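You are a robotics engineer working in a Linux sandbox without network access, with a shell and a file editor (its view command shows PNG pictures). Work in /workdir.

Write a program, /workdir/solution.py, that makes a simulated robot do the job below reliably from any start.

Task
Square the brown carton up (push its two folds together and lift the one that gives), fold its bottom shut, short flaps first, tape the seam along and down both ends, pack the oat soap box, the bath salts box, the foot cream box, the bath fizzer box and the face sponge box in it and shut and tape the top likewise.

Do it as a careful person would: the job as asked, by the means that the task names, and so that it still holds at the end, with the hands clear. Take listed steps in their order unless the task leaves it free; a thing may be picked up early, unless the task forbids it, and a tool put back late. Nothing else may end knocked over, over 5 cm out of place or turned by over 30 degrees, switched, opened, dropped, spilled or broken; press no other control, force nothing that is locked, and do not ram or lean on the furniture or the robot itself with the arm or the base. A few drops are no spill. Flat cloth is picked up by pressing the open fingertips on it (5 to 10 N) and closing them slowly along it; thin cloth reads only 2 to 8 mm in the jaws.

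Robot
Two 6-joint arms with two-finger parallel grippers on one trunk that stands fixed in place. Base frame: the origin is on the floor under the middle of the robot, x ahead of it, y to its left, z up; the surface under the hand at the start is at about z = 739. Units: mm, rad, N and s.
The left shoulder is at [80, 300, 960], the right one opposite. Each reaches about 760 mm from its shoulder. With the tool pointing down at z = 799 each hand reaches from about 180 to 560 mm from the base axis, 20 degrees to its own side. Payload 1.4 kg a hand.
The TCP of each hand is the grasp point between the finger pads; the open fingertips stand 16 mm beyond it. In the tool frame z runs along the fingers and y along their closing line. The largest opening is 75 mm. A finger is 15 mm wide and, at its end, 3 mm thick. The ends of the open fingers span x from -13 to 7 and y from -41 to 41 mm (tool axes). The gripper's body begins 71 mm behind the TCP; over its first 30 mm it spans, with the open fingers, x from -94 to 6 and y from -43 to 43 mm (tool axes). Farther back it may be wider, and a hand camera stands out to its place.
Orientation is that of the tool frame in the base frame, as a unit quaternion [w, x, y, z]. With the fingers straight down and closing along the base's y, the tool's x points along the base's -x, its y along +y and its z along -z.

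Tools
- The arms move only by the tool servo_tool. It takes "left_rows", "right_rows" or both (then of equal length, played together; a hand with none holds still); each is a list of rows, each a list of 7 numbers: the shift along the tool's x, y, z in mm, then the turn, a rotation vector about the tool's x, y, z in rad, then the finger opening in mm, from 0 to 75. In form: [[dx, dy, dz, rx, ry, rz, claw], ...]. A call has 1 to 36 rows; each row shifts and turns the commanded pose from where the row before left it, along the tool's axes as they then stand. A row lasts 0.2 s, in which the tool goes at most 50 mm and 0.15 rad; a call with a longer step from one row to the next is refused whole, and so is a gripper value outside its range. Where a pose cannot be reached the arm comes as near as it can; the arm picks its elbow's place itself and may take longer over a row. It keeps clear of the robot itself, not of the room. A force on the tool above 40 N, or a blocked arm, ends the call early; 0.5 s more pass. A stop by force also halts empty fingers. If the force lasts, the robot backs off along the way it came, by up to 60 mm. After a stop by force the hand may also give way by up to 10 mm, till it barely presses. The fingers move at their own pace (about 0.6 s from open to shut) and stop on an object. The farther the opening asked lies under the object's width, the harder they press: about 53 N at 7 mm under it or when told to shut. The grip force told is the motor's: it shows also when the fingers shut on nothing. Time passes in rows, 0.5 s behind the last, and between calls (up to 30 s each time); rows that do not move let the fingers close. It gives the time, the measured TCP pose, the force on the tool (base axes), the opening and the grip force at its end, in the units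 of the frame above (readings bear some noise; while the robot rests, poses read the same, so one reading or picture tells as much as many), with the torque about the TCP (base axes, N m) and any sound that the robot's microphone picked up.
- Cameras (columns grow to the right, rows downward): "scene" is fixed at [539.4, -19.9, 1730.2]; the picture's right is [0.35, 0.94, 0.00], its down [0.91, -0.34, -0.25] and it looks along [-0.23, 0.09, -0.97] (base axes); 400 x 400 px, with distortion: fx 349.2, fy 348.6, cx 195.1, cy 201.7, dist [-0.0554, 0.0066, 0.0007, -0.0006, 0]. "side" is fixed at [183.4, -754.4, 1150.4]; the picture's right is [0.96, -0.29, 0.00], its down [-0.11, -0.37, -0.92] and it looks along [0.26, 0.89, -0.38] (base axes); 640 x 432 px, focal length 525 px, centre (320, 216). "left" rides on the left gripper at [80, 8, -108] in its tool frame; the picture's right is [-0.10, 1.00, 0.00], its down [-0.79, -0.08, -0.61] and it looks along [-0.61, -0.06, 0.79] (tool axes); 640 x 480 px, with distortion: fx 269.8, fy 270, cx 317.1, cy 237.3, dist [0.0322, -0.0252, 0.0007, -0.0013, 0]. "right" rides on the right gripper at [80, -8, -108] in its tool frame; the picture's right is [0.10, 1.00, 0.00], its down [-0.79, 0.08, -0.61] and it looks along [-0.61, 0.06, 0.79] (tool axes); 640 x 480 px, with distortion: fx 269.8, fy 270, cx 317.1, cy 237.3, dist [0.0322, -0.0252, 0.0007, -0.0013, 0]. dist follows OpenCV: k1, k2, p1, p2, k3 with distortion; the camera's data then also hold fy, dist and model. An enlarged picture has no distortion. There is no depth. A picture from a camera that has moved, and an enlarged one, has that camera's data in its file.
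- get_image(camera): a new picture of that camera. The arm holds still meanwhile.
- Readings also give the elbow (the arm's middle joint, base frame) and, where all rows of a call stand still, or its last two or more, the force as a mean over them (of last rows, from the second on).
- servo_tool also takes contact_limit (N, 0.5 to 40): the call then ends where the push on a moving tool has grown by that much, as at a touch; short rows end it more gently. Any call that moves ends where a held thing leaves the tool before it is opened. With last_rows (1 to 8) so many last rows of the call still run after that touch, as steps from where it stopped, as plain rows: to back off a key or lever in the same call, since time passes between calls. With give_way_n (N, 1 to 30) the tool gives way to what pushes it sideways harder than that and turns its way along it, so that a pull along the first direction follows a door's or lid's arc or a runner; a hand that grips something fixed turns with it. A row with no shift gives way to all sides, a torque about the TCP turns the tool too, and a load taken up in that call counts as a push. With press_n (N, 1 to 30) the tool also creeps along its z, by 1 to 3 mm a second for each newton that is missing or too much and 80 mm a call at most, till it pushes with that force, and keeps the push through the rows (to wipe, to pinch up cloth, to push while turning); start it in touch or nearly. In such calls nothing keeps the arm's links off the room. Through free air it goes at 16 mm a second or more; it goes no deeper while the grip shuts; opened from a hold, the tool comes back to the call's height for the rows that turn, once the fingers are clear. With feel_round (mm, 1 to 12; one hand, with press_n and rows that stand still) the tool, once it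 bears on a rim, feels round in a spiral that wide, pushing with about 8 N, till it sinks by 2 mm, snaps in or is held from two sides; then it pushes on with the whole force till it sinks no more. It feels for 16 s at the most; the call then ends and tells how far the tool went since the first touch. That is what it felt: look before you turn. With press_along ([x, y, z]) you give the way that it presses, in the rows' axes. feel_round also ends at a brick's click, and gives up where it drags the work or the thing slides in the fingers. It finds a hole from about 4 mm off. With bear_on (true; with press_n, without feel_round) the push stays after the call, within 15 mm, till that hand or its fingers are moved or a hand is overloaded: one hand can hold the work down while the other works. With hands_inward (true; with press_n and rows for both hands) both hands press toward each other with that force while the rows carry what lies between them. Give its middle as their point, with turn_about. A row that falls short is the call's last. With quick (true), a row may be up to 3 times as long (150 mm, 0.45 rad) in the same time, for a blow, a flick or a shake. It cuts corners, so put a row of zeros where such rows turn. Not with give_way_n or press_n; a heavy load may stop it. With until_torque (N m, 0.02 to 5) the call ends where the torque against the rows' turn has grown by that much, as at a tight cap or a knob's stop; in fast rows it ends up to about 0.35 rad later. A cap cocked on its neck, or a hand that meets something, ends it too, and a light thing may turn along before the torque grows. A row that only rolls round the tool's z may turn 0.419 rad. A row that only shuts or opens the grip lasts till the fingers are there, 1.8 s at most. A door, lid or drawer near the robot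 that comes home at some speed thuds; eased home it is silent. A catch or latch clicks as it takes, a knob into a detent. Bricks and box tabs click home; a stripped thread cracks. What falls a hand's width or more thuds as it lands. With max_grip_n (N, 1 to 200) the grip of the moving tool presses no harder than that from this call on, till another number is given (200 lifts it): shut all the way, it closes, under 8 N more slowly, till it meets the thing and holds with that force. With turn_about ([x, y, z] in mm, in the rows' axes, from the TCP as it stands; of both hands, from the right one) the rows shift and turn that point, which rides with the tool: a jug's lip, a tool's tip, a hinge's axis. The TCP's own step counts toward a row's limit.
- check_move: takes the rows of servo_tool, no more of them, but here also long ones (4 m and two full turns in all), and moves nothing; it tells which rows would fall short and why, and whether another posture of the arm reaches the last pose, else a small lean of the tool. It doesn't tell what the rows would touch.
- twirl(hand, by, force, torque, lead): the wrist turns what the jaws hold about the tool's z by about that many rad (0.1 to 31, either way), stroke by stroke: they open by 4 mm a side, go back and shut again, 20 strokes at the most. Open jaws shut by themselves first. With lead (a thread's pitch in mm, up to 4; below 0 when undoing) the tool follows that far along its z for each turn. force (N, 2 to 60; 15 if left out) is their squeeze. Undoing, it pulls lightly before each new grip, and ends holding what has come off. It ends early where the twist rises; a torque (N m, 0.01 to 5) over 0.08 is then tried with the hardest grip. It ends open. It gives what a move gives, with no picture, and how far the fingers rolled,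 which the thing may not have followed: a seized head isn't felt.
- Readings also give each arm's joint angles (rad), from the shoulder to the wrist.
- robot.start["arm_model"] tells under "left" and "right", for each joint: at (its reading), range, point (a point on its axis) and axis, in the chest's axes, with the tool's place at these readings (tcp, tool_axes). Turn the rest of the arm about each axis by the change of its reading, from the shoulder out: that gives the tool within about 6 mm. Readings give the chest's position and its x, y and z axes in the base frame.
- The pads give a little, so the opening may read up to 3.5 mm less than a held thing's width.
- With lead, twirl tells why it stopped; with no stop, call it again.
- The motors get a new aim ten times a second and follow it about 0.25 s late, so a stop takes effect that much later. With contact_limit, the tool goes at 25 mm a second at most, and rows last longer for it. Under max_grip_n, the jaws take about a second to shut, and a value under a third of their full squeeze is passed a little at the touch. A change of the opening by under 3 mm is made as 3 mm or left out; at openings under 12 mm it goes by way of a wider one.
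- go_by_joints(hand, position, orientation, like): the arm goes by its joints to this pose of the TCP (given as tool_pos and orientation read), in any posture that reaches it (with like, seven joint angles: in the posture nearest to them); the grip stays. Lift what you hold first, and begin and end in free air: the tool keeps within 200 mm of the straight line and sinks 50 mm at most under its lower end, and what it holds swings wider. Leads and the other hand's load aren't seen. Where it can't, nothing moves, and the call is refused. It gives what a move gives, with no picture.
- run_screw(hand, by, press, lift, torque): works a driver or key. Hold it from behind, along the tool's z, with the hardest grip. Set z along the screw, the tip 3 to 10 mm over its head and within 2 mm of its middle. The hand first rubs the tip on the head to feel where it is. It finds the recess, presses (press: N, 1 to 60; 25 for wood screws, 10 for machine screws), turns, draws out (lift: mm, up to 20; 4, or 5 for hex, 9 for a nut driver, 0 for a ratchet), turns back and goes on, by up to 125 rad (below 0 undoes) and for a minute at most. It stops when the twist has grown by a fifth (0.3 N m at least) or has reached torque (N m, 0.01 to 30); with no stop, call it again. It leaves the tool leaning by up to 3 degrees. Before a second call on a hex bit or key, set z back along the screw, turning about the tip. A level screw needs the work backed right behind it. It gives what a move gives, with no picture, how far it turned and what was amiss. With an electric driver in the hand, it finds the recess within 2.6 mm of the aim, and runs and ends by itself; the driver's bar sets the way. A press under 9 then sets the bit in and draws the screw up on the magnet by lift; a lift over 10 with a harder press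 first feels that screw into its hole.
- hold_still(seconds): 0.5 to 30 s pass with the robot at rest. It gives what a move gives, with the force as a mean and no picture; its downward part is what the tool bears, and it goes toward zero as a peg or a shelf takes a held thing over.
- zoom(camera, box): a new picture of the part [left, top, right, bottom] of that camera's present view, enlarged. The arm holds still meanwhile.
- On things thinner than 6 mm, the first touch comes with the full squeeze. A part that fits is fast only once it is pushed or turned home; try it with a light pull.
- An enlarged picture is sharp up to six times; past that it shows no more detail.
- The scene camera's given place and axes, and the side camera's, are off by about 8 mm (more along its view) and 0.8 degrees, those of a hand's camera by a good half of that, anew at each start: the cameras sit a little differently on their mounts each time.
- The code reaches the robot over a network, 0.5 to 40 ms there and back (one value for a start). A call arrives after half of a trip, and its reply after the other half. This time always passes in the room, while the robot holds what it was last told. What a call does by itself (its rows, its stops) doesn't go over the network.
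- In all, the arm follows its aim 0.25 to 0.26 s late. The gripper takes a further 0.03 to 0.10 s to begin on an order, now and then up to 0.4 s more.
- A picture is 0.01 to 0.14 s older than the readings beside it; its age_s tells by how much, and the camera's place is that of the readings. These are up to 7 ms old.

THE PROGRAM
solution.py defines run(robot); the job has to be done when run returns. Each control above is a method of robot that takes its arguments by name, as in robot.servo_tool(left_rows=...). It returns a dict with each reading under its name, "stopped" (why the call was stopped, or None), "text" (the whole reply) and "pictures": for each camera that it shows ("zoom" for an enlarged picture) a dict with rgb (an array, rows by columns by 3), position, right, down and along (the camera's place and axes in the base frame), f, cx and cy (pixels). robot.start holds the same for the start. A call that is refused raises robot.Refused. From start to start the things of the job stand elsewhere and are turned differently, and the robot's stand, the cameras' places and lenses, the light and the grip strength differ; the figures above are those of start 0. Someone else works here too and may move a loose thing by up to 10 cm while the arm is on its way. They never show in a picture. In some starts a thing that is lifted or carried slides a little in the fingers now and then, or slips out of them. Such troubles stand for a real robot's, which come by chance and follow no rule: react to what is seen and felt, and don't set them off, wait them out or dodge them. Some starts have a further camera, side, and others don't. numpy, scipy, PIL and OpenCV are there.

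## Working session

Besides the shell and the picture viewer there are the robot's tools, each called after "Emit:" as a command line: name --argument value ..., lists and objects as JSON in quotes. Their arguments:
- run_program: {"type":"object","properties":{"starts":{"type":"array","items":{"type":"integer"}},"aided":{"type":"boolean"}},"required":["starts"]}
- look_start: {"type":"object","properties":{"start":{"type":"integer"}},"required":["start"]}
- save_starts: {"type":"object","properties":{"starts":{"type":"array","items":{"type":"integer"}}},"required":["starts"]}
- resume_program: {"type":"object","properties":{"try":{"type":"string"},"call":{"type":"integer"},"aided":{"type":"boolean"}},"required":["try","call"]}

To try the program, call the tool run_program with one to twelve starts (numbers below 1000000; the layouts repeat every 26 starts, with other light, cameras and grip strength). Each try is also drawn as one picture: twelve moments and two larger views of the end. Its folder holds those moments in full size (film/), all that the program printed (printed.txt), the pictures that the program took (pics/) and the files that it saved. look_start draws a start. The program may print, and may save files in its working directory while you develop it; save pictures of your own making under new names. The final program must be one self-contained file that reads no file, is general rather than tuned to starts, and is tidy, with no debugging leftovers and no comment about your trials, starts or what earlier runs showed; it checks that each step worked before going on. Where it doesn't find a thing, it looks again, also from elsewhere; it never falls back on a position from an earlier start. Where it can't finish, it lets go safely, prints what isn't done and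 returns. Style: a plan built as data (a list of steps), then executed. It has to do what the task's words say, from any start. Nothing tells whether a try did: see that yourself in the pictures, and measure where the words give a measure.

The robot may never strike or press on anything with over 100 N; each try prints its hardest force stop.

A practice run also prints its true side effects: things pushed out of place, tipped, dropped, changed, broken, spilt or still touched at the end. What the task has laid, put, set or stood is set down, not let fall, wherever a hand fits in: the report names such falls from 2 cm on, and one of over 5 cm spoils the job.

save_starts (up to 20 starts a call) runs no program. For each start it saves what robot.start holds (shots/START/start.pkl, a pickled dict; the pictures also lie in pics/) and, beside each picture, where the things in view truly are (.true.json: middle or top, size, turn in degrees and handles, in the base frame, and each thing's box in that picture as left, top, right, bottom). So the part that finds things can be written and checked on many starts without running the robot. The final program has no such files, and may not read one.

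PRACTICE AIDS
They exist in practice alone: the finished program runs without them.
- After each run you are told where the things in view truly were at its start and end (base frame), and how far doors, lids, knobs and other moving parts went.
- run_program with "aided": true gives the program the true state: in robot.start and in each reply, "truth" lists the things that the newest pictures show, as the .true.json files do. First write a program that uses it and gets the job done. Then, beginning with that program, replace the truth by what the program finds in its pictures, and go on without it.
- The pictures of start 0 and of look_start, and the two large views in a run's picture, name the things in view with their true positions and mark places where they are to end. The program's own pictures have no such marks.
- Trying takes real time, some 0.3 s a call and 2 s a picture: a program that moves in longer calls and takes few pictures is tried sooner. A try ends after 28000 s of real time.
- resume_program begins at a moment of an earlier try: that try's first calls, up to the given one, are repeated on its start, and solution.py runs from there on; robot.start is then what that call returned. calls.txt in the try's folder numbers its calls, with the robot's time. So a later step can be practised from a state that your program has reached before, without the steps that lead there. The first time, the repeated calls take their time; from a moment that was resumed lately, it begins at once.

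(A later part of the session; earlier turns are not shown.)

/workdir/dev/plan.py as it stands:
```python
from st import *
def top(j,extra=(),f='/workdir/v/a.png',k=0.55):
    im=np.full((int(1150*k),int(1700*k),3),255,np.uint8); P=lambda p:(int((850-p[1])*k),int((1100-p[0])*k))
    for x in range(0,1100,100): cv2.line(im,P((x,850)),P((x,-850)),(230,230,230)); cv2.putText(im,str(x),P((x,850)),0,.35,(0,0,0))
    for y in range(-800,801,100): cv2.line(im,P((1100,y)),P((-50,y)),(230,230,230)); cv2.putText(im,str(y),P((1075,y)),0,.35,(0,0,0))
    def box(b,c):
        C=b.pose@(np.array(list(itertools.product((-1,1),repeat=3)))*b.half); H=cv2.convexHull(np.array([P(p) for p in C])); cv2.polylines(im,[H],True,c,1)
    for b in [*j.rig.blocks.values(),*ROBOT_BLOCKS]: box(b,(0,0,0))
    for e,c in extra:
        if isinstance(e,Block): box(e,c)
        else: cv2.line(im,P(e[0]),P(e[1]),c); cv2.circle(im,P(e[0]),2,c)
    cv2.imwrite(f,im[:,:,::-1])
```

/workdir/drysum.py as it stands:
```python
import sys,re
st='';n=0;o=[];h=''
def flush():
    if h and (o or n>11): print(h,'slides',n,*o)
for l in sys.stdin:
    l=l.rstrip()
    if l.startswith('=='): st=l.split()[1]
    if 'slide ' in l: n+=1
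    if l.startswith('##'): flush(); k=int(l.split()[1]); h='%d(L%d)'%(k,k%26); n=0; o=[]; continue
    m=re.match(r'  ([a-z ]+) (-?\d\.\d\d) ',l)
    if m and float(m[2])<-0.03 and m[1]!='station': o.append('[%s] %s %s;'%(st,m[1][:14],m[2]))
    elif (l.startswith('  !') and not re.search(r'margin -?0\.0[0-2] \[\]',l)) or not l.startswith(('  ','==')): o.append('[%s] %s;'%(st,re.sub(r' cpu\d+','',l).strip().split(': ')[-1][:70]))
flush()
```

```bash
cd /workdir && ls && wc -l src/*.py && cat go.sh at.sh dryl.sh && cat dev/t107.py
```

```text
__pycache__
at.sh
build.py
cal
dev
dry.sh
dryl.sh
drysum.py
dsum.sh
go.sh
last.sh
lg.sh
old
peek.py
pics
resumes.txt
runs
shots
solution.py
src
start0
tools.py
v
   208 src/a_geometry.py
   345 src/b_motion.py
   235 src/c_vision.py
   443 src/d_find.py
   271 src/e_paths.py
   264 src/f_bench.py
   719 src/g_job.py
  2485 total
cat > /workdir/solution.py <<F
import sys; sys.path.insert(0,'/workdir/dev')
from devjob import *
def run(robot): logged(robot,$1)
F
# at.sh RUN STEP : call number to resume from
t=$(grep "^== $2 " runs/$1/log.txt | sed 's/.*(\([0-9]*\) s.*/\1/'); awk -v t=$t '$4=="hold_still" && $2>t-1.2 && $2<t+1.2 {n=$1} END {print n}' runs/$1/calls.txt
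echo $1 >> /workdir/resumes.txt
# dryl.sh "LIST" [first last]
L=$1; shift; rm -f /tmp/dry_*.txt
echo $L | tr ' ' '\n' | xargs -P2 -I{} sh -c "python3 dev/dry3.py {} $* > /tmp/dry_{}.txt 2>&1"
cat /tmp/dry_*.txt | python3 drysum.py
from plan import *
R=records('/workdir/runs/116_start107/state3.pkl'); print(len(R))
j=state('116_start107',9); name='bath salts box'; pose,half=j.rig.blocks[name]; print(pose.p,heading(pose.R[:,0]))
print('pack',j.rate(j.packings(name),j.rig.blocks)[:2],[round(j.rate(w)[0],2) for w in placings(j.carton)])
o=[]
for sl in SLANTS:
  for f in facings(half):
    g=gift_grasp(half,SLOTS[name],f,*sl); o.append((round(j.rig.ease(j.pickings(name,pose,'left',g),(*j.rig.blocks,'other arm')),2),sl,f))
print(sorted(o)[::-1][:6],o[:2])
for k in (1,8): print({n[:9]:b.pose.p[:2].round().tolist() for n,b in state('116_start107',k).rig.blocks.items() if n in GIFTS or 'gift' in n})
top(j)
```

```bash
cd /workdir && cat src/g_job.py
```

```text
from f_bench import *

# ---------------------------------------------------------------- the ways to do each thing

SWINGS = sorted(range(-72, 73, 12), key=abs)
INWARD = [R for R in TURNS if R[1, 2] > 0.45 + 0.4 * min(0, R[0, 2]) and R[2, 2] < -0.4]
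SLANTS = sorted(itertools.product(range(-60, 61, 15), (0, 10, -10, 20, -20), (0, 12, -12, 24, -24)),
                key=lambda slant: np.abs(slant) @ (1, 4, 3))
# A fingertip holds on an upright wall with its flat side, but not with its end.
BEARINGS = [(lean, tilt, roll + flip) for tilt, roll in ((36, 0), (31, 33), (31, -33), (25, 50), (25, -50))
            for lean in (25, 45, 5, 65) for flip in (0, 180)]
# Dragging fingertips bend and roll by this much before the flat carton follows.
BACKLASH = 9
GUN_GRASPS = [gun_grasp(lean, flip) for lean in (0, 15, 30, 42, 52) for flip in (1, -1)]
GUN = load("tape gun", None, TAPING_GRASP)


def slidings(course, point, out, force):
    """The ways for each hand to lead the carton through some states."""
    body, poses = course[0].bounds(), [carton.pose for carton in course]
    return [Ways(functools.partial(sliding, body, poses, h, point + s * out * (body.half + 3), s * out, force), BEARINGS)
            for h, s in SIDE.items()]


def draggings(course, point, out, force):
    """The ways for each hand to drag the flat carton by its upper face."""
    body, poses = course[0].bounds(), [carton.pose for carton in course]
    return [ways(functools.partial(sliding, body, poses, h, point + s * out, -EY, force),
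                 (10, 25, 40), [0], (0, 75, -75)) for h, s in SIDE.items()]


def squarings(carton, trays):
    """The ways for each hand to take its fold, by some aims of its path."""
    def outline(hand, *option):
        return {hand: [aim for k, aim in enumerate(squaring(carton, trays, hand, *option)) if k in (0, 1, 3, 6, 9)]}
    return [ways(functools.partial(outline, h), (0, -along, along), (42, 36, 30), (0.2, 0, 0.4, 0.6))
            for h, along in (("left", 16), ("right", 10))]


def reachings(carton):
    return ways(lambda hand, swing: standing(carton, None, hand, swing, 1 if swing > 0 else -1), SIDE, SWINGS)


def creasings(carton, *flaps):
    """The ways to crease each of some flaps, if it still needs that."""
    return [ways(functools.partial(creasing, carton, k), SIDE, SWINGS, (1, -1), (0, 22, -22, 44, -44))
            for k in flaps if carton.flaps[k] < 14]


def short_foldings(carton):
    """The ways to crease each flap, and to press them with each hand alone and with both together."""
    one = functools.cache(functools.partial(short_folding, carton))
    left, right = (ways(functools.partial(one, h), (15, 30, 0, 40), (0, 15 * s, 30 * s)) for h, s in SIDE.items())
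    return [left, right, *creasings(carton, 0, 2), together(left, right)]


def long_foldings(carton, side):
    return ways(functools.partial(long_folding, carton, side), (0, 45, -45, 80, -80), SIDE, ROOFS)


def holdings(carton):
    right = [gun_aim(carton.top, place) for place in (READY, *STRIP[1][:2])]
    return ways(lambda lean: {"right": right, "left": holding(carton, lean)["left"][::2]}, (35, 25, 45), load=GUN)


def steadyings(carton):
    """The gun's way over the far half of the seam, and the ways for the left hand beside it."""
    right = [gun_aim(carton.top, place) for place in (*STRIP[2][:2], *STRIP[3][:2], TEAR)]

    def both(along, R):
        left = steadying(carton.top, along, R)["left"]
        return {"right": right, "left": left[:1] * 2 + left[-1:] * 3}
    return [ways(lambda: {"right": right}, load=GUN), ways(both, (50, 70, 88), INWARD, load=GUN)]


def tapings(carton):
    alone, steadied = steadyings(carton)
    return [alone, holdings(carton), steadied]


def closings(carton):
    half_shut = carton.bent(1, 45)
    return [*tapings(carton), long_foldings(carton, 1), long_foldings(half_shut, -1),
            *creasings(carton, 1), *creasings(half_shut, 3)]


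def rolled(carton):
    """The carton as it rolls a quarter turn over its far foot edge."""
    bounds = carton.bounds()
    corner = np.sign((np.cross(UP, carton.pose.R[:, 0]) + UP) @ carton.pose.R) * (0, 1, 1)
    edge = bounds.pose @ Pose(-corner * bounds.half)
    return [carton._replace(pose=edge @ Pose(ZERO, turn(EX, a)) @ edge.inverse() @ carton.pose)
            for a in range(0, 91, 15)]


def rollings(carton):
    """The fingertips lift it just clear of the table by points on the near side, between which it swings."""
    R, course = carton.pose.R, rolled(carton)
    course[1:-1] = [state._replace(pose=state.pose + 10 * UP) for state in course[1:-1]]
    return slidings(course, np.cross(UP, R[:, 0]) @ R * (0, 55, 36) - 5 * UP @ R, EX, 6)


def spreadings(carton):
    return ways(functools.partial(spreading, carton, -1), (0, -10, 10, -18), (0, 180), (20, 0))


def placings(carton):
    return [ways(functools.partial(placing, carton, GIFTS[name] / 2, slot, 35 * bool(slot.under)),
                 (12, 5, 0), (0, -8), (0, 180), (20, 0)) for name, slot in SLOTS.items()] + [spreadings(carton)]


# ---------------------------------------------------------------- the job

class Job(Bench):
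    """The steps. Each does what is still missing of its goal, and raises Failed if it falls short."""

    fold_height, aside = 9, 0

    def approach(self, paths):
        """Bring the hands to the first aims of their paths, and an idle one out of the way."""
        rig = self.rig
        for h in SIDE:
            if h not in paths and not rig.arms[h].load.weight:
                rig.park(h)
        for h, path in paths.items():
            if h == "left" and "right" in paths and rig.gaps(h, rig.arms[h].solve(path[0].pose)[0], 0, rig.blocks) < 30:
                rig.park("right")
            rig.travel(h, path[0])

    def follow(self, paths, first=1, last=None, **options):
        self.rig.move({h: path[first:last] for h, path in paths.items()}, **options)

    def let_go(self):
        """Bring the hands clear, and put what they hold back where it lay."""
        self.rig.withdraw()
        for h, arm in self.rig.arms.items():
            if arm.load.weight:
                self.set_down(h, self.place(arm.load.names[0]))
        self.rig.park()

    # ------------------------------------------------------------ moving things

    def carry(self, both, options, states):
        """Lead the carton between two fingertips; on the way it may come to be in any of some states."""
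        paths = {h: way.make(*option)[h] for h, way, option in zip(SIDE, both, options)}
        self.approach(paths)
        self.guesses += states
        self.chosen = options
        self.rig.lead({h: path[1:-2] for h, path in paths.items()}, 12)
        self.note("lags", option=self.rig.lags[3 - len(paths["left"]):])  # DEV
        self.follow(paths, -2, speed=12)

    def leading(self, carton, last, least):
        """The ease of sliding the carton to a pose, and the ways and options of two fingertips that do it."""
        leadings = draggings if carton.is_flat else slidings
        if carton.is_flat:
            last = carton.pose.toward(last, 1 + BACKLASH / max(BACKLASH, apart(carton.pose, last)))
            force, grips = 5, [(vec(x, -3, along), (140 - x) * EX) for x in (25, 65) for along in (0, 35, -35)]
        else:
            force, z = (6 + len(self.packed) / 2, 10) if carton.below else (2 + carton.flaps[0] / 22, -22)
            grips = [(vec(0, along, z), s * EX) for along in (0, 35, -35) for s in (1, -1)]
            if abs(carton.pose.R[2, 2]) > 0.9:
                grips += [(vec(along, 0, z), s * EY) for along in (0, 60, -60) for s in (1, -1)]
        rough, fine = carton.course(last, 4), carton.course(last, 1 + int(apart(carton.pose, last) / 25))
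        rooms = [self.room(state.bounds(), overhang=55) for state in rough]
        room = min(rooms[1:]) - min(0, rooms[0] + 5)
        best = least, None
        for point, out in grips:
            ease, options = min(0.32, 0.2 + room / 60) - norm(point) / 600, []
            for way in leadings(rough, point, out, force):
                if ease > best[0] and (rough[2].pose.R @ out)[1] > 0:
                    rated, option, _ = self.rate(way, ["table"], enough=0.28, least=best[0])
                    ease, options = min(ease, rated), [*options, option]
            if options and ease > best[0]:
                best = ease, (leadings(fine + fine[-1:], point, out, force), options)
        return best

    def slide(self, goal):
        """Slide the carton to a goal, or to a stage from where another grip leads on."""
        carton, last = self.carton, goal
        best, grip = self.leading(carton, goal, 0)
        for out, swing in itertools.product((0, 45, 90), (0.5, 0.3, 0.7, 0, 1)):
            if best > 0.17:
                break
            stage = Pose((carton.pose.p + goal.p) / 2 + out * EX, carton.pose.toward(goal, swing).R)
            ease, first = self.leading(carton, stage, best)
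            if first:
                ease = min(ease, self.leading(carton._replace(pose=stage), goal, best or 0.01)[0])
            if ease > best:
                best, grip, last = ease, first, stage
        if not grip:
            raise Failed("the arms have no room for moving the carton")
        self.note("slide", ease=best, option=(last, grip[0][0].make.args[3], grip[1]))  # DEV
        self.carry(*grip, [carton.at(state.pose) for state in carton.course(last, 2)[:0:-1]])
        self.expect(carton.at(last))
        self.see_carton()

    def bring(self, needs, *space):
        """Move the carton to where the hands can do what is needed."""
        for slides in range(5):
            goal = self.station(self.carton, needs, *space)
            if apart(goal.pose, self.carton.pose) < 1 + 8 * slides:
                return
            self.slide(goal.pose)

    def pickings(self, name, pose, hand, grasp):
        """Down to a thing, with the fingers open round it, and canted a little where the arm is too short."""
        blocks, tool = self.rig.blocks, pose @ grasp
        wide = min(75, 20 + 2 * np.abs(grasp.R[:, 1]) @ blocks[name].half) if name in GIFTS else 60
        way = UP - 0.5 * tool.R[:, 2] * (1, 1, 0)
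        short = 0.05 - joints(hand, self.rig.arms[hand].base.inverse() @ (tool + 70 * way))[1]
        if short > 0:
            tool = tool @ Pose(ZERO, turn(EX, min(13, 34 * short) * round(tool.R[:, 1] @ leaning(hand, tool.p, 0)[:, 0])))
        near = [Block(block.pose + -6 * UP * other.endswith("tray"), block.half)
                for other, block in blocks.items() if other not in (name, "handle")]
        return {hand: [Aim(tool + up * way, round(wide), ZERO, near) for up in (70, 32, 0)]}

    def take(self, name, hand, grasp):
        """Go down to a thing while it is seen to lie still, grip it and lift it."""
        rig, still = self.rig, 0
        for _ in range(9):
            before, half = self.place(name), rig.blocks[name].half
            over, *down = self.pickings(name, before, hand, grasp)[hand]
            if rig.ease({hand: [over, *down]}, (*rig.blocks, "other arm")) < -0.2:
                raise Failed("the %s has been moved out of the hand's reach" % name)
            if apart(over.pose, rig.arms[hand].aim.pose) > 30 + 20 * still:
                self.approach({hand: [over]})
            if still > (name in GIFTS):
                break
            if still:
                rig.move({hand: down[0]}, 12)
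            rig.wait(0.5)
            seen = self.see(name, [self.eyes.look(hand)])
            turns = range(0, 360, 90 if half[0] == half[1] else 180) if name in GIFTS else [0]
            self.mark(name, min((seen @ level(0, 0, 0, yaw) for yaw in turns), key=lambda pose: apart(pose, before)))
            still = still + 1 if norm(seen.p - before.p) < 4 + 2 * still else 0
        lag = rig.steer(hand, down, 12)
        rig.grip(hand, 0, SLOTS[name].squeeze if name in GIFTS else 200)
        self.note("grip", option=(lag, rig.width(hand), rig.reading[hand + "_grasp_force"]))  # DEV
        rig.arms[hand].load = load(name, half, squared(grasp))
        thickness = 2 * half[np.abs(grasp.R[:, 1]).argmax()] if name in GIFTS else 22
        if (not -5 < rig.width(hand) - thickness < 3 + apart(down[-1].pose, before @ squared(grasp)) / 3
                or not self.see_load(hand, True) and (name in GIFTS or grasp is TAPING_GRASP)):
            self.release(hand, over.grip)
            raise Failed("the fingers have missed the " + name)
        is_free = rig.gaps(hand, rig.arms[hand].solve(over.pose)[0], 0, rig.blocks) > 5
        rig.move({hand: Aim((over if is_free else down[0]).pose, 0)}, 15)

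    def release(self, hand, opening):
        self.rig.arms[hand].load = NO_LOAD
        self.rig.grip(hand, opening, 16)
        self.rig.grip(hand, opening)

    def set_down(self, hand, pose):
        rig, arm = self.rig, self.rig.arms[hand]
        name = arm.load.names[0]
        self.approach({hand: [Aim(self.pickings(name, pose, hand, arm.load.grasp)[hand][0].pose, 0)]})
        self.see_load(hand)
        over, _, low = self.pickings(name, pose, hand, arm.load.grasp)[hand]
        rig.steer(hand, [Aim(low.pose + z * UP, 0) for z in (40, 26, 14)], 15, np.inf)
        arm.load = NO_LOAD
        self.mark(name, pose)
        try:
            rig.shift(hand, rig.lag(hand, low) * UP - 3 * UP, speed=4, rest=1)
        finally:
            self.release(hand, low.grip)
        rig.move({hand: over})
        self.see(name, [self.eyes.look(hand), self.eyes.look("scene", pose.p)])

    def relay(self, name, hand, grasps, places, later):
        """Move a thing to one of some places, where the hand that needs it can take it in a later grasp."""
        def rate(pose, grasps, least=-1, by=hand):
            takings = ways(functools.partial(self.pickings, name, pose, by), grasps)
            return self.rate(takings, self.rig.blocks, enough=EASY, least=least)[0]

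        eases = np.minimum([rate(self.place(name), [grasp]) for grasp in grasps], 0.1)
        likely = [k for k in np.argsort(-eases, kind="stable")[:4 if name in GIFTS else 10] if eases[k] >= -0.15]
        best, choice = -0.2, None
        for place in places:
            then = rate(place, later, best, PACKER if name in GIFTS else "right")
            for k in likely if then > best else ():
                ease = min(then, rate(place, [squared(grasps[k])], best), EASY) + eases[k] - max(eases)
                if ease > best:
                    best, choice = ease, (grasps[k], place)
            if best >= 0.2:
                break
        if not choice:
            raise Failed("the arm has no room for moving the " + name)
        self.note("relay", ease=best, option=(max(eases), choice[1], choice[0].R))  # DEV
        self.take(name, hand, choice[0])
        self.set_down(hand, choice[1])

    # ------------------------------------------------------------ squaring

    def reach_folds(self):
        """Bring the fingertips down beside both folds; gives their paths."""
< truncated lines 297-411 >
...3, 5, speed=12, rest=10)
                self.note("creased", snap=None)  # DEV
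                self.follow(paths, 5, 6, speed=12)
            finally:
                self.rig.grip(hand, 40)
            self.follow(paths, 6, speed=14)
            self.expect(self.carton.bent(k, 25))
            self.see_carton()
        if creasings(self.carton, k):
            raise Failed("a flap has not been creased")

    def fold_short(self):
        self.bring(short_foldings)
        self.crease(0)
        self.crease(2)
        self.bring(short_foldings)
        _, paths = self.choose("the short flaps", short_foldings(self.carton)[-1])
        self.approach(paths)
        self.follow(paths, speed=10)
        self.note("in", snap=None)  # DEV
        self.rig.wait(15)
        self.rig.move({h: [Aim(aim.pose, 0) for aim in path[-2:2:-1]] for h, path in paths.items()}, 15)
        self.expect(self.carton._replace(flaps=(90, 0, 90, 0)))
        self.rig.move({h: Aim(arm.aim.pose + 60 * UP, 0) for h, arm in self.rig.arms.items()})
        self.see_carton()
        if min(self.carton.flaps[::2]) < 81:
            raise Failed("a short flap does not stay down")

    def fold_long(self):
        self.bring(closings)
        for k in (1, 3):
            self.crease(k)
            if self.carton.flaps[k] < 34:
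                _, paths = self.choose("a long flap", long_foldings(self.carton, 2 - k))
                self.approach(paths)
                self.follow(paths, 1, -2, speed=10, rest=1)
                self.note("long", snap=None)  # DEV
                self.follow(paths, -2, -1, speed=10)
                self.rig.wait(10)
                self.follow(paths, -1, speed=14)
                self.expect(self.carton.bent(k, 45))
                self.see_carton()
            if self.carton.flaps[k] < 34:
                raise Failed("a long flap has not been folded")

    def turn_over(self):
        if not self.carton.below:
            self.expect(Carton(self.carton.pose @ Pose(ZERO, turn(EX, 180)), below=90, skew=-self.carton.skew))
        while not self.carton.is_upright and self.carton.pose.R[2, 1] > -0.9:
            self.bring(lambda carton: [*rollings(carton), reachings(rolled(carton)[-1])], lambda carton: rolled(carton)[::6])
            first, last = rolled(self.carton)[::6]
            both, others = rollings(first), [first.moved((last.pose.p - first.pose.p) * (1, 1, 0)), rolled(last)[-1]]
            self.carry(both, [self.choose("turning the carton over", way)[0] for way in both], [last, *others])
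            self.expect(last, first, *others)
            self.see_carton()
            if abs(self.carton.pose.R[2, 2] - first.pose.R[2, 2]) < 0.5:
                raise Failed("the carton has not rolled over")
        self.stand(lambda carton: [*placings(carton), *short_foldings(carton)])

    # ------------------------------------------------------------ taping

    def turn_gun(self):
        """Lay the gun crosswise, unless the wrist can already take it the right way round."""
        def has_room(gun):
            (head, handle), own = gun_blocks(gun).values(), ("tape gun", "handle", "tape tray")
            return min(self.room(head, own), self.room(handle, own, 200)) > 22

        as_it_lies = ways(lambda: self.pickings("tape gun", self.gun, "right", TAPING_GRASP))
        if self.rate(as_it_lies, self.rig.blocks)[0] < -0.12:
            guns = (foot @ Pose(-part) for part in (HEEL, HUB * (1, 1, 0))
                    for foot in self.spots("tape gun", vec(27, 24, 29), self.gun @ (part - 25 * EY)))
            self.relay("tape gun", "right", GUN_GRASPS, filter(has_room, guns), [TAPING_GRASP])

    def return_gun(self):
        homes = [self.gun_home @ level(*HUB, yaw) @ Pose(-HUB - back * EX) for back in (0, 15) for yaw in (0, 8, -8)]
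        self.relay("tape gun", "right", GUN_GRASPS, homes, GUN_GRASPS)
        if apart(self.gun @ Pose(HUB), self.gun_home @ Pose(HUB)) > 50:
            raise Failed("the tape gun is not at its place")

    def hold(self):
        """Press the long flaps shut with the left hand."""
        paths = holding(self.carton, *self.choose("holding the flaps", holdings(self.carton), enough=EASY)[0])
        self.approach(paths)
        self.follow(paths, speed=10, rest=2)
        self.note("held", snap=None)  # DEV
        if self.rig.lag("left", paths["left"][-1])[2] < -14:
            raise Failed("the long flaps do not shut")

    def roll(self, stroke):
        """Press the roller on and run it along a stroke; tells whether tape was heard to come off."""
        rig, top, normal = self.rig, self.carton.top @ Pose(self.aside * EY), stroke.normal
        first, last, off = vec(*stroke.first), vec(*stroke.last), vec(normal[0], normal[2], 0)
        press, trim, heard = 5.5 + 1.5 * normal[2], ZERO, len(rig.sounds)
        legs = np.linspace(first, last, 2 + int(norm((last - first)[:2]) / 22 + 0.5))
        self.see_load("right")
        grasp = rig.arms["right"].load.grasp
        o = []  # DEV
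        for place, force in ((first + (24, 10, 0) * off, 0), (first, 1), *((leg, press) for leg in legs),
                             (last + 2 * off, 0), (last + 12 * off, 0)):
            aim = gun_aim(top, place, grasp, -force * normal)
            n = len(rig.sounds)  # DEV
            rig.move({"right": aim._replace(pose=aim.pose + top.R @ trim)}, 7, rest=1)
            lag = rig.lag("right", aim) @ top.R
            trim = np.clip(trim + 0.7 * (lag - normal * (lag @ normal) * (force > 0)), -20, 20)
            o.append("%d,%d,%d" % tuple(((place[0], 0, place[1]) - lag).round()) + "".join(w[0].upper() for w in rig.sounds[n:]))  # DEV
        self.note("roll", option=o[2:])  # DEV
        return rig.sounds[heard:].count("rip") >= len(legs) - 2

    def lay_strip(self, stroke):
        for self.aside in self.aside + vec(0, -16, 16):
            if self.roll(stroke):
                return
        raise Failed("the tape does not stick")

    def tape(self):
        self.bring(tapings)
        rig, top = self.rig, self.carton.top

        def gun_at(place):
            return gun_aim(top, place, rig.arms["right"].load.grasp)

        steady = steadying(top, *self.choose("steadying the carton", steadyings(self.carton)[1])[0])
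        self.turn_gun()
        self.take("tape gun", "right", TAPING_GRASP)
        self.hold()
        self.aside = 0
        self.guesses = [self.carton._replace(flaps=(90, angle) * 2) for angle in (90, 45)]
        rig.travel("right", gun_at(READY))
        self.lay_strip(STRIP[0])
        rig.move({"right": gun_at((-134, 42, 5))}, 10)
        self.lay_strip(STRIP[1])
        rig.shift("left", 60 * UP, speed=12)
        rig.travel("left", steady["left"][0])
        self.lay_strip(STRIP[2])
        rig.move({"right": gun_at((150, 24, 56))}, 10)
        lag = rig.steer("left", steady["left"][1:], 10)
        self.note("steady", option=lag @ top.R)  # DEV
        self.lay_strip(STRIP[3])
        heard = len(rig.sounds)
        for lift in (0, 25, 50):
            if "snap" not in rig.sounds[heard:]:
                rig.move({"right": gun_at(TEAR + lift * EY)}, 15)
        self.note("cut", option=rig.sounds[heard:], snap=None)  # DEV
        rig.move({"left": steady["left"][1::-1]}, 12)
        self.set_down("right", self.gun)
        views = self.eyes.watch(self.carton.pose.p)
        self.see_carton(views)
        bare = bare_spots(views, self.carton)
        self.note("tape", option=100 * bare_spots.contrasts)  # DEV
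        if bare:
            raise Failed("the tape is missing in %d places" % bare)
        self.expect(self.carton._replace(flaps=(90,) * 4))

    # ------------------------------------------------------------ packing

    def make_ready(self, least=0.15):
        """Move the open carton to where the packing hand reaches into it."""
        if any(self.rate(way, enough=least)[0] < least for way in placings(self.carton)):
            self.bring(placings)

    def packings(self, name):
        box, hand, slot, base = self.rig.blocks[name], PACKER, SLOTS[name], self.base(name)

        def whole(lean, tilt, facing, yaw, entry):
            half = np.abs(turn(UP, facing) @ box.half)
            picked = self.pickings(name, box.pose, hand, gift_grasp(box.half, slot, facing, tilt))
            return {hand: picked[hand][::2] + placing(self.carton, half, slot, base, lean, tilt, yaw, entry)[hand]}
        return ways(whole, (12, 5, 0), (0, -8), facings(box.half), (0, 180), (20, 0))

    def fetch(self, name):
        """Set a box that is hard to reach down where the packing hand can take it from above."""
        pose, half = self.rig.blocks[name]
        hand, wish = (PACKER, vec(400, 260, 0)) if pose.p[1] > -40 else (OTHER[PACKER], vec(420, 40, 0))
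        grasps = [gift_grasp(half, SLOTS[name], facing, *slant) for slant in SLANTS for facing in facings(half)]
        self.relay(name, hand, grasps, self.spots(name, half, wish), grasps[:len(facings(half))])

    @contextlib.contextmanager
    def reaching_in(self, path):
        """Go to the start of a path into the carton and, whatever happens on it, come back the same way."""
        self.approach({PACKER: path})
        try:
            yield
        finally:
            passed = [aim for aim in path[:0:-1] if aim.pose.p[2] > self.rig.pose(PACKER).p[2]]
            self.rig.move({PACKER: [Aim(aim.pose) for aim in passed + path[:1]]}, 20)

    def lower(self, path, slack):
        """Follow a path down into the carton, a little to either side if something is in the way."""
        self.rig.steer(PACKER, path[:-2], 14)
        for across in (0, 6, -6):
            down = shifted(path[-2:], across * self.carton.pose.R[:, 1])
            lag = self.rig.steer(PACKER, [down[0], *down], 14)
            self.note("low", option=lag)  # DEV
            if lag[2] > -slack:
                return
        raise Failed("something is in the way in the carton")

    def pack(self, name):
        rig, hand = self.rig, PACKER
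        self.make_ready(-0.05)
        if self.rate(self.packings(name), rig.blocks, enough=0.05)[0] < 0.05:
            self.fetch(name)
        (_, tilt, facing, *_), paths = self.choose("packing the " + name, self.packings(name), rig.blocks, 0.12)
        over, _, *path = paths[hand]
        grasp = gift_grasp(rig.blocks[name].half, SLOTS[name], facing, tilt)
        self.take(name, hand, grasp)
        with self.reaching_in(path):
            self.see_load(hand)
            self.lower(shifted(path, path[-1].pose.R @ (grasp.inverse().p - rig.arms[hand].load.centre)), 9)
            self.release(hand, over.grip - 13)
            rig.move({hand: [Aim(aim.pose) for aim in path[-2:0:-1]]}, 14)
            self.see_packed(name, np.abs(turn(UP, facing) @ rig.blocks[name].half), [self.eyes.look(hand)])
            self.note("placed", inside=1)  # DEV

    def gap(self):
        """Where the free strip along the middle of the carton's floor begins and ends."""
        faces = {SLOTS[name].side: pose.p[1] - SLOTS[name].side * half[np.abs(pose.R[1]).argmax()]
                 for name, (pose, half) in self.packed.items()}
        return faces[-1], faces.get(1, 24)

    def spread(self):
        """Open the fingers in the middle of the carton, which slides the boxes to the walls."""
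        rig, hand = self.rig, PACKER
        self.make_ready(-0.05)
        option, paths = self.choose("the gap in the carton", spreadings(self.carton), enough=0.15)
        path = paths[hand]
        with self.reaching_in(path):
            for pushes in range(4):
                rig.move({hand: path[1]}, 14, rest=1)
                views = [self.eyes.look(hand)]
                for name, (pose, half) in self.packed.items():
                    self.see_packed(name, half[np.abs(pose.R).argmax(1)], views)
                self.note("spread", inside=1, option=self.gap())  # DEV
                if np.ptp(self.gap()) > 42 and pushes:
                    return
                across = np.mean(self.gap())
                self.lower(spreading(self.carton, across, *option)[hand][2:], 5.5)
                rig.move({hand: [Aim(path[-1].pose + (1 - t) * across * self.carton.pose.R[:, 1], 39 * t)
                                 for t in (0.35, 0.55, 0.75, 0.88, 1)]}, rest=3)
                rig.move({hand: [Aim(aim.pose, 20) for aim in path[:1:-1]]}, 14)
            raise Failed("the gap between the boxes is too narrow")

    # ------------------------------------------------------------ carrying the plan out

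    def recover(self, step):
        """After a failure, bring the hands clear and see how things stand."""
        self.let_go()
        if self.carton:
            self.see_carton()
            for name in step.things:
                if name in GIFTS:
                    self.see_lost(name)
                    if self.packed and name not in self.packed and not SLOTS[name].under:
                        self.spread()
                else:
                    self.see_gun()

    def attempt(self, step):
        self.rig.doubted, self.chosen = (), []
        for tries in range(6):
            try:
                if tries:
                    self.recover(step)
                if not self.packed.keys() & step.things:
                    step.action(self, *GIFTS.keys() & step.things)
                return True
            except Failed as trouble:
                print("%s: %s" % (step.goal, trouble))
                self.rig.doubted += tuple(map(str, self.chosen))
                self.note("failed", failed=1)  # DEV
        return False


Step = namedtuple("Step", "goal action things", defaults=((),))


def shutting(end):
    return [Step("fold the short %s flaps in" % end, Job.fold_short),
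            Step("fold the long %s flaps over them" % end, Job.fold_long),
            Step("tape the %s seam along and down both ends" % end, Job.tape, ["tape gun"])]


def packing(*names):
    return [Step("pack the " + name, Job.pack, [name]) for name in names]


PLAN = [Step("find the things on the table", Job.survey),
        Step("push the carton's folds together and lift the one that gives", Job.unfold),
        Step("square the carton up", Job.square),
        Step("stand it with its bottom up", Job.stand),
        *shutting("bottom"),
        Step("turn the carton over", Job.turn_over),
        Step("bring it within reach", Job.make_ready),
        *packing("bath salts box"),
        Step("slide it to the wall", Job.spread),
        *packing("oat soap box"),
        Step("slide it to the other wall", Job.spread),
        *packing("foot cream box", "face sponge box", "bath fizzer box"),
        *shutting("top"),
        Step("put the tape gun back", Job.return_gun, ["tape gun"])]


def run(robot):
    job = Job(robot)
    for k, step in enumerate(PLAN):
        if not job.attempt(step):
            print("Not done: " + "; ".join(step.goal for step in PLAN[k:]))
            break
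    job.attempt(Step("bring the hands clear", Job.let_go))
```

```bash
cd /workdir && sed -n 295,413p src/g_job.py
```

```text
    def reach_folds(self):
        """Bring the fingertips down beside both folds; gives their paths."""
        carton, trays = self.carton, self.trays()
        self.chosen = [self.choose("squaring", way, ["table"], least=-0.3)[0] for way in squarings(carton, trays)]
        paths = {h: squaring(carton, trays, h, *option, self.fold_height) for h, option in zip(SIDE, self.chosen)}
        self.approach(paths)
        self.guesses = [lying(carton.flat, angle) for angle in (34, 0, 22, 50, 70, 90)]
        self.follow(paths, 1, 2, speed=10, rest=2)
        return paths

    def span(self):
        return norm(self.rig.pose("right") @ TIP - self.rig.pose("left") @ TIP)

    def pry(self, paths):
        """Push the left fold against the right hand, which lifts the other fold till it gives."""
        rig = self.rig
        lags = {h: rig.lag(h, path[2]) for h, path in paths.items()}
        self.note("landed", option=tuple(lags.values()), snap=self.rig.pose("left").p)  # DEV
        if lags["right"][2] < -7:
            pose, half = rig.blocks["tape tray"]
            rig.blocks["tape tray"] = Block(pose, half + (5, 5, 0))
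            raise Failed("the right fingers do not get down to the table")
        for h in SIDE:
            paths[h] = shifted(paths[h], -lags["right"] * (1, 1, 0) - lags[h] * UP)

        def go(*stages, wider=0, share=1):
            aims = {h: [Aim(path[k].pose, path[k].grip and path[k].grip + wider, share * path[k].force) for k in stages]
                    for h, path in paths.items()}
            rig.move(aims, 8, rest=1)
            return self.span()

        for wider in (0, 3.5, -3.5):
            if go(2, wider=wider) < 360 or (shut := go(3, wider=wider)) < 340:
                self.note("slipped", option=(wider, rig.width("right")), snap=None)  # DEV
                self.fold_height -= 0.7
                raise Failed("a fingertip has slipped over its fold")
            self.note("shut", option=(*lags.values(), shut, rig.width("right")), snap=None)  # DEV
            if go(4, 5, 6, wider=wider) < shut - 8:
                go(7, 8, 9, wider=wider)
                go(8, 7, wider=wider, share=0.3)
                go(6, wider=wider, share=0)
                return
            go(3, wider=wider)
        raise Failed("the carton's folds do not give")

    def unfold(self):
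        if self.carton.is_flat:
            self.bring(lambda carton: [*squarings(carton, self.trays()), reachings(lying(carton.flat, 90))],
                       lambda carton: [carton, lying(carton.flat, 98)])
            self.pry(self.reach_folds())
            self.expect(*self.guesses)
            self.rig.withdraw()
            self.see_carton()
        if self.carton.is_flat:
            raise Failed("the carton has fallen flat again")

    def square(self):
        rig, flat = self.rig, self.carton.flat
        paths = self.reach_folds()
        self.follow(paths, 2, speed=10)
        self.note("square", snap=None)  # DEV
        onward = overbending(flat, rig.pose("right"))
        self.follow(onward, 0, 1, speed=6, rest=1)
        self.note("span", option=norm(rig.pose("right") @ TIP - rig.pose("left") @ TIP), snap=None)  # DEV
        if self.span() > 265:
            rig.move({h: [aim._replace(force=0.3 * aim.force) for aim in path[:5:-1]] for h, path in paths.items()}, 8)
            raise Failed("the carton has not come square between the hands")
        self.expect(*self.guesses[::-1])
        rig.shift("left", flat.R @ (-20, 0, 20))
        rig.shift("left", flat.R @ (-10, 0, 50))
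        rig.park("left")
        self.follow(onward, 1, 4, speed=10)
        self.note("over", snap=None)  # DEV
        rig.wait(10)
        self.follow(onward, 4, speed=12)
        self.see_carton()
        if not -20 < self.carton.skew < 7:
            raise Failed("the carton does not stay square")

    def stand(self, needs=short_foldings):
        """Stand the lying carton at a place where the hands can do what is needed next."""
        if self.carton.is_upright:
            return
        if self.rate(reachings(self.carton), enough=0)[0] < 0:
            self.bring(lambda carton: [reachings(carton)])
        first = self.carton

        def standings(last):
            return ways(functools.partial(standing, first, last.pose), SIDE, SWINGS, (1, -1))

        upright = first._replace(pose=level(*first.pose.p[:2], self.height + first.foot, heading(first.pose.R[:, 0])))
        last = self.station(upright, lambda carton: [*needs(carton), standings(carton)])
        (hand, *_), paths = self.choose("standing the carton up", standings(last))
        self.approach(paths)
        self.guesses += [last, upright]
        try:
            self.follow(paths, 1, 5, speed=15, rest=2)
            self.follow(paths, 5, -2, speed=18)
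            self.note("hangs", snap=last.pose.p)  # DEV
            self.follow(paths, -2, -1, speed=8, rest=1)
        finally:
            self.rig.grip(hand, 40)
        self.follow(paths, -1)
        self.expect(last, first)
        self.see_carton()
        if not self.carton.is_upright:
            raise Failed("the carton does not stand")

    # ------------------------------------------------------------ folding

    def crease(self, k):
        for way in creasings(self.carton, k):
            (hand, *_), paths = self.choose("creasing a flap", way)
            self.approach(paths)
            try:
                self.follow(paths, 1, 3, speed=14, rest=3)
                self.follow(paths, 3, 5, speed=12, rest=10)
                self.note("creased", snap=None)  # DEV
                self.follow(paths, 5, 6, speed=12)
```

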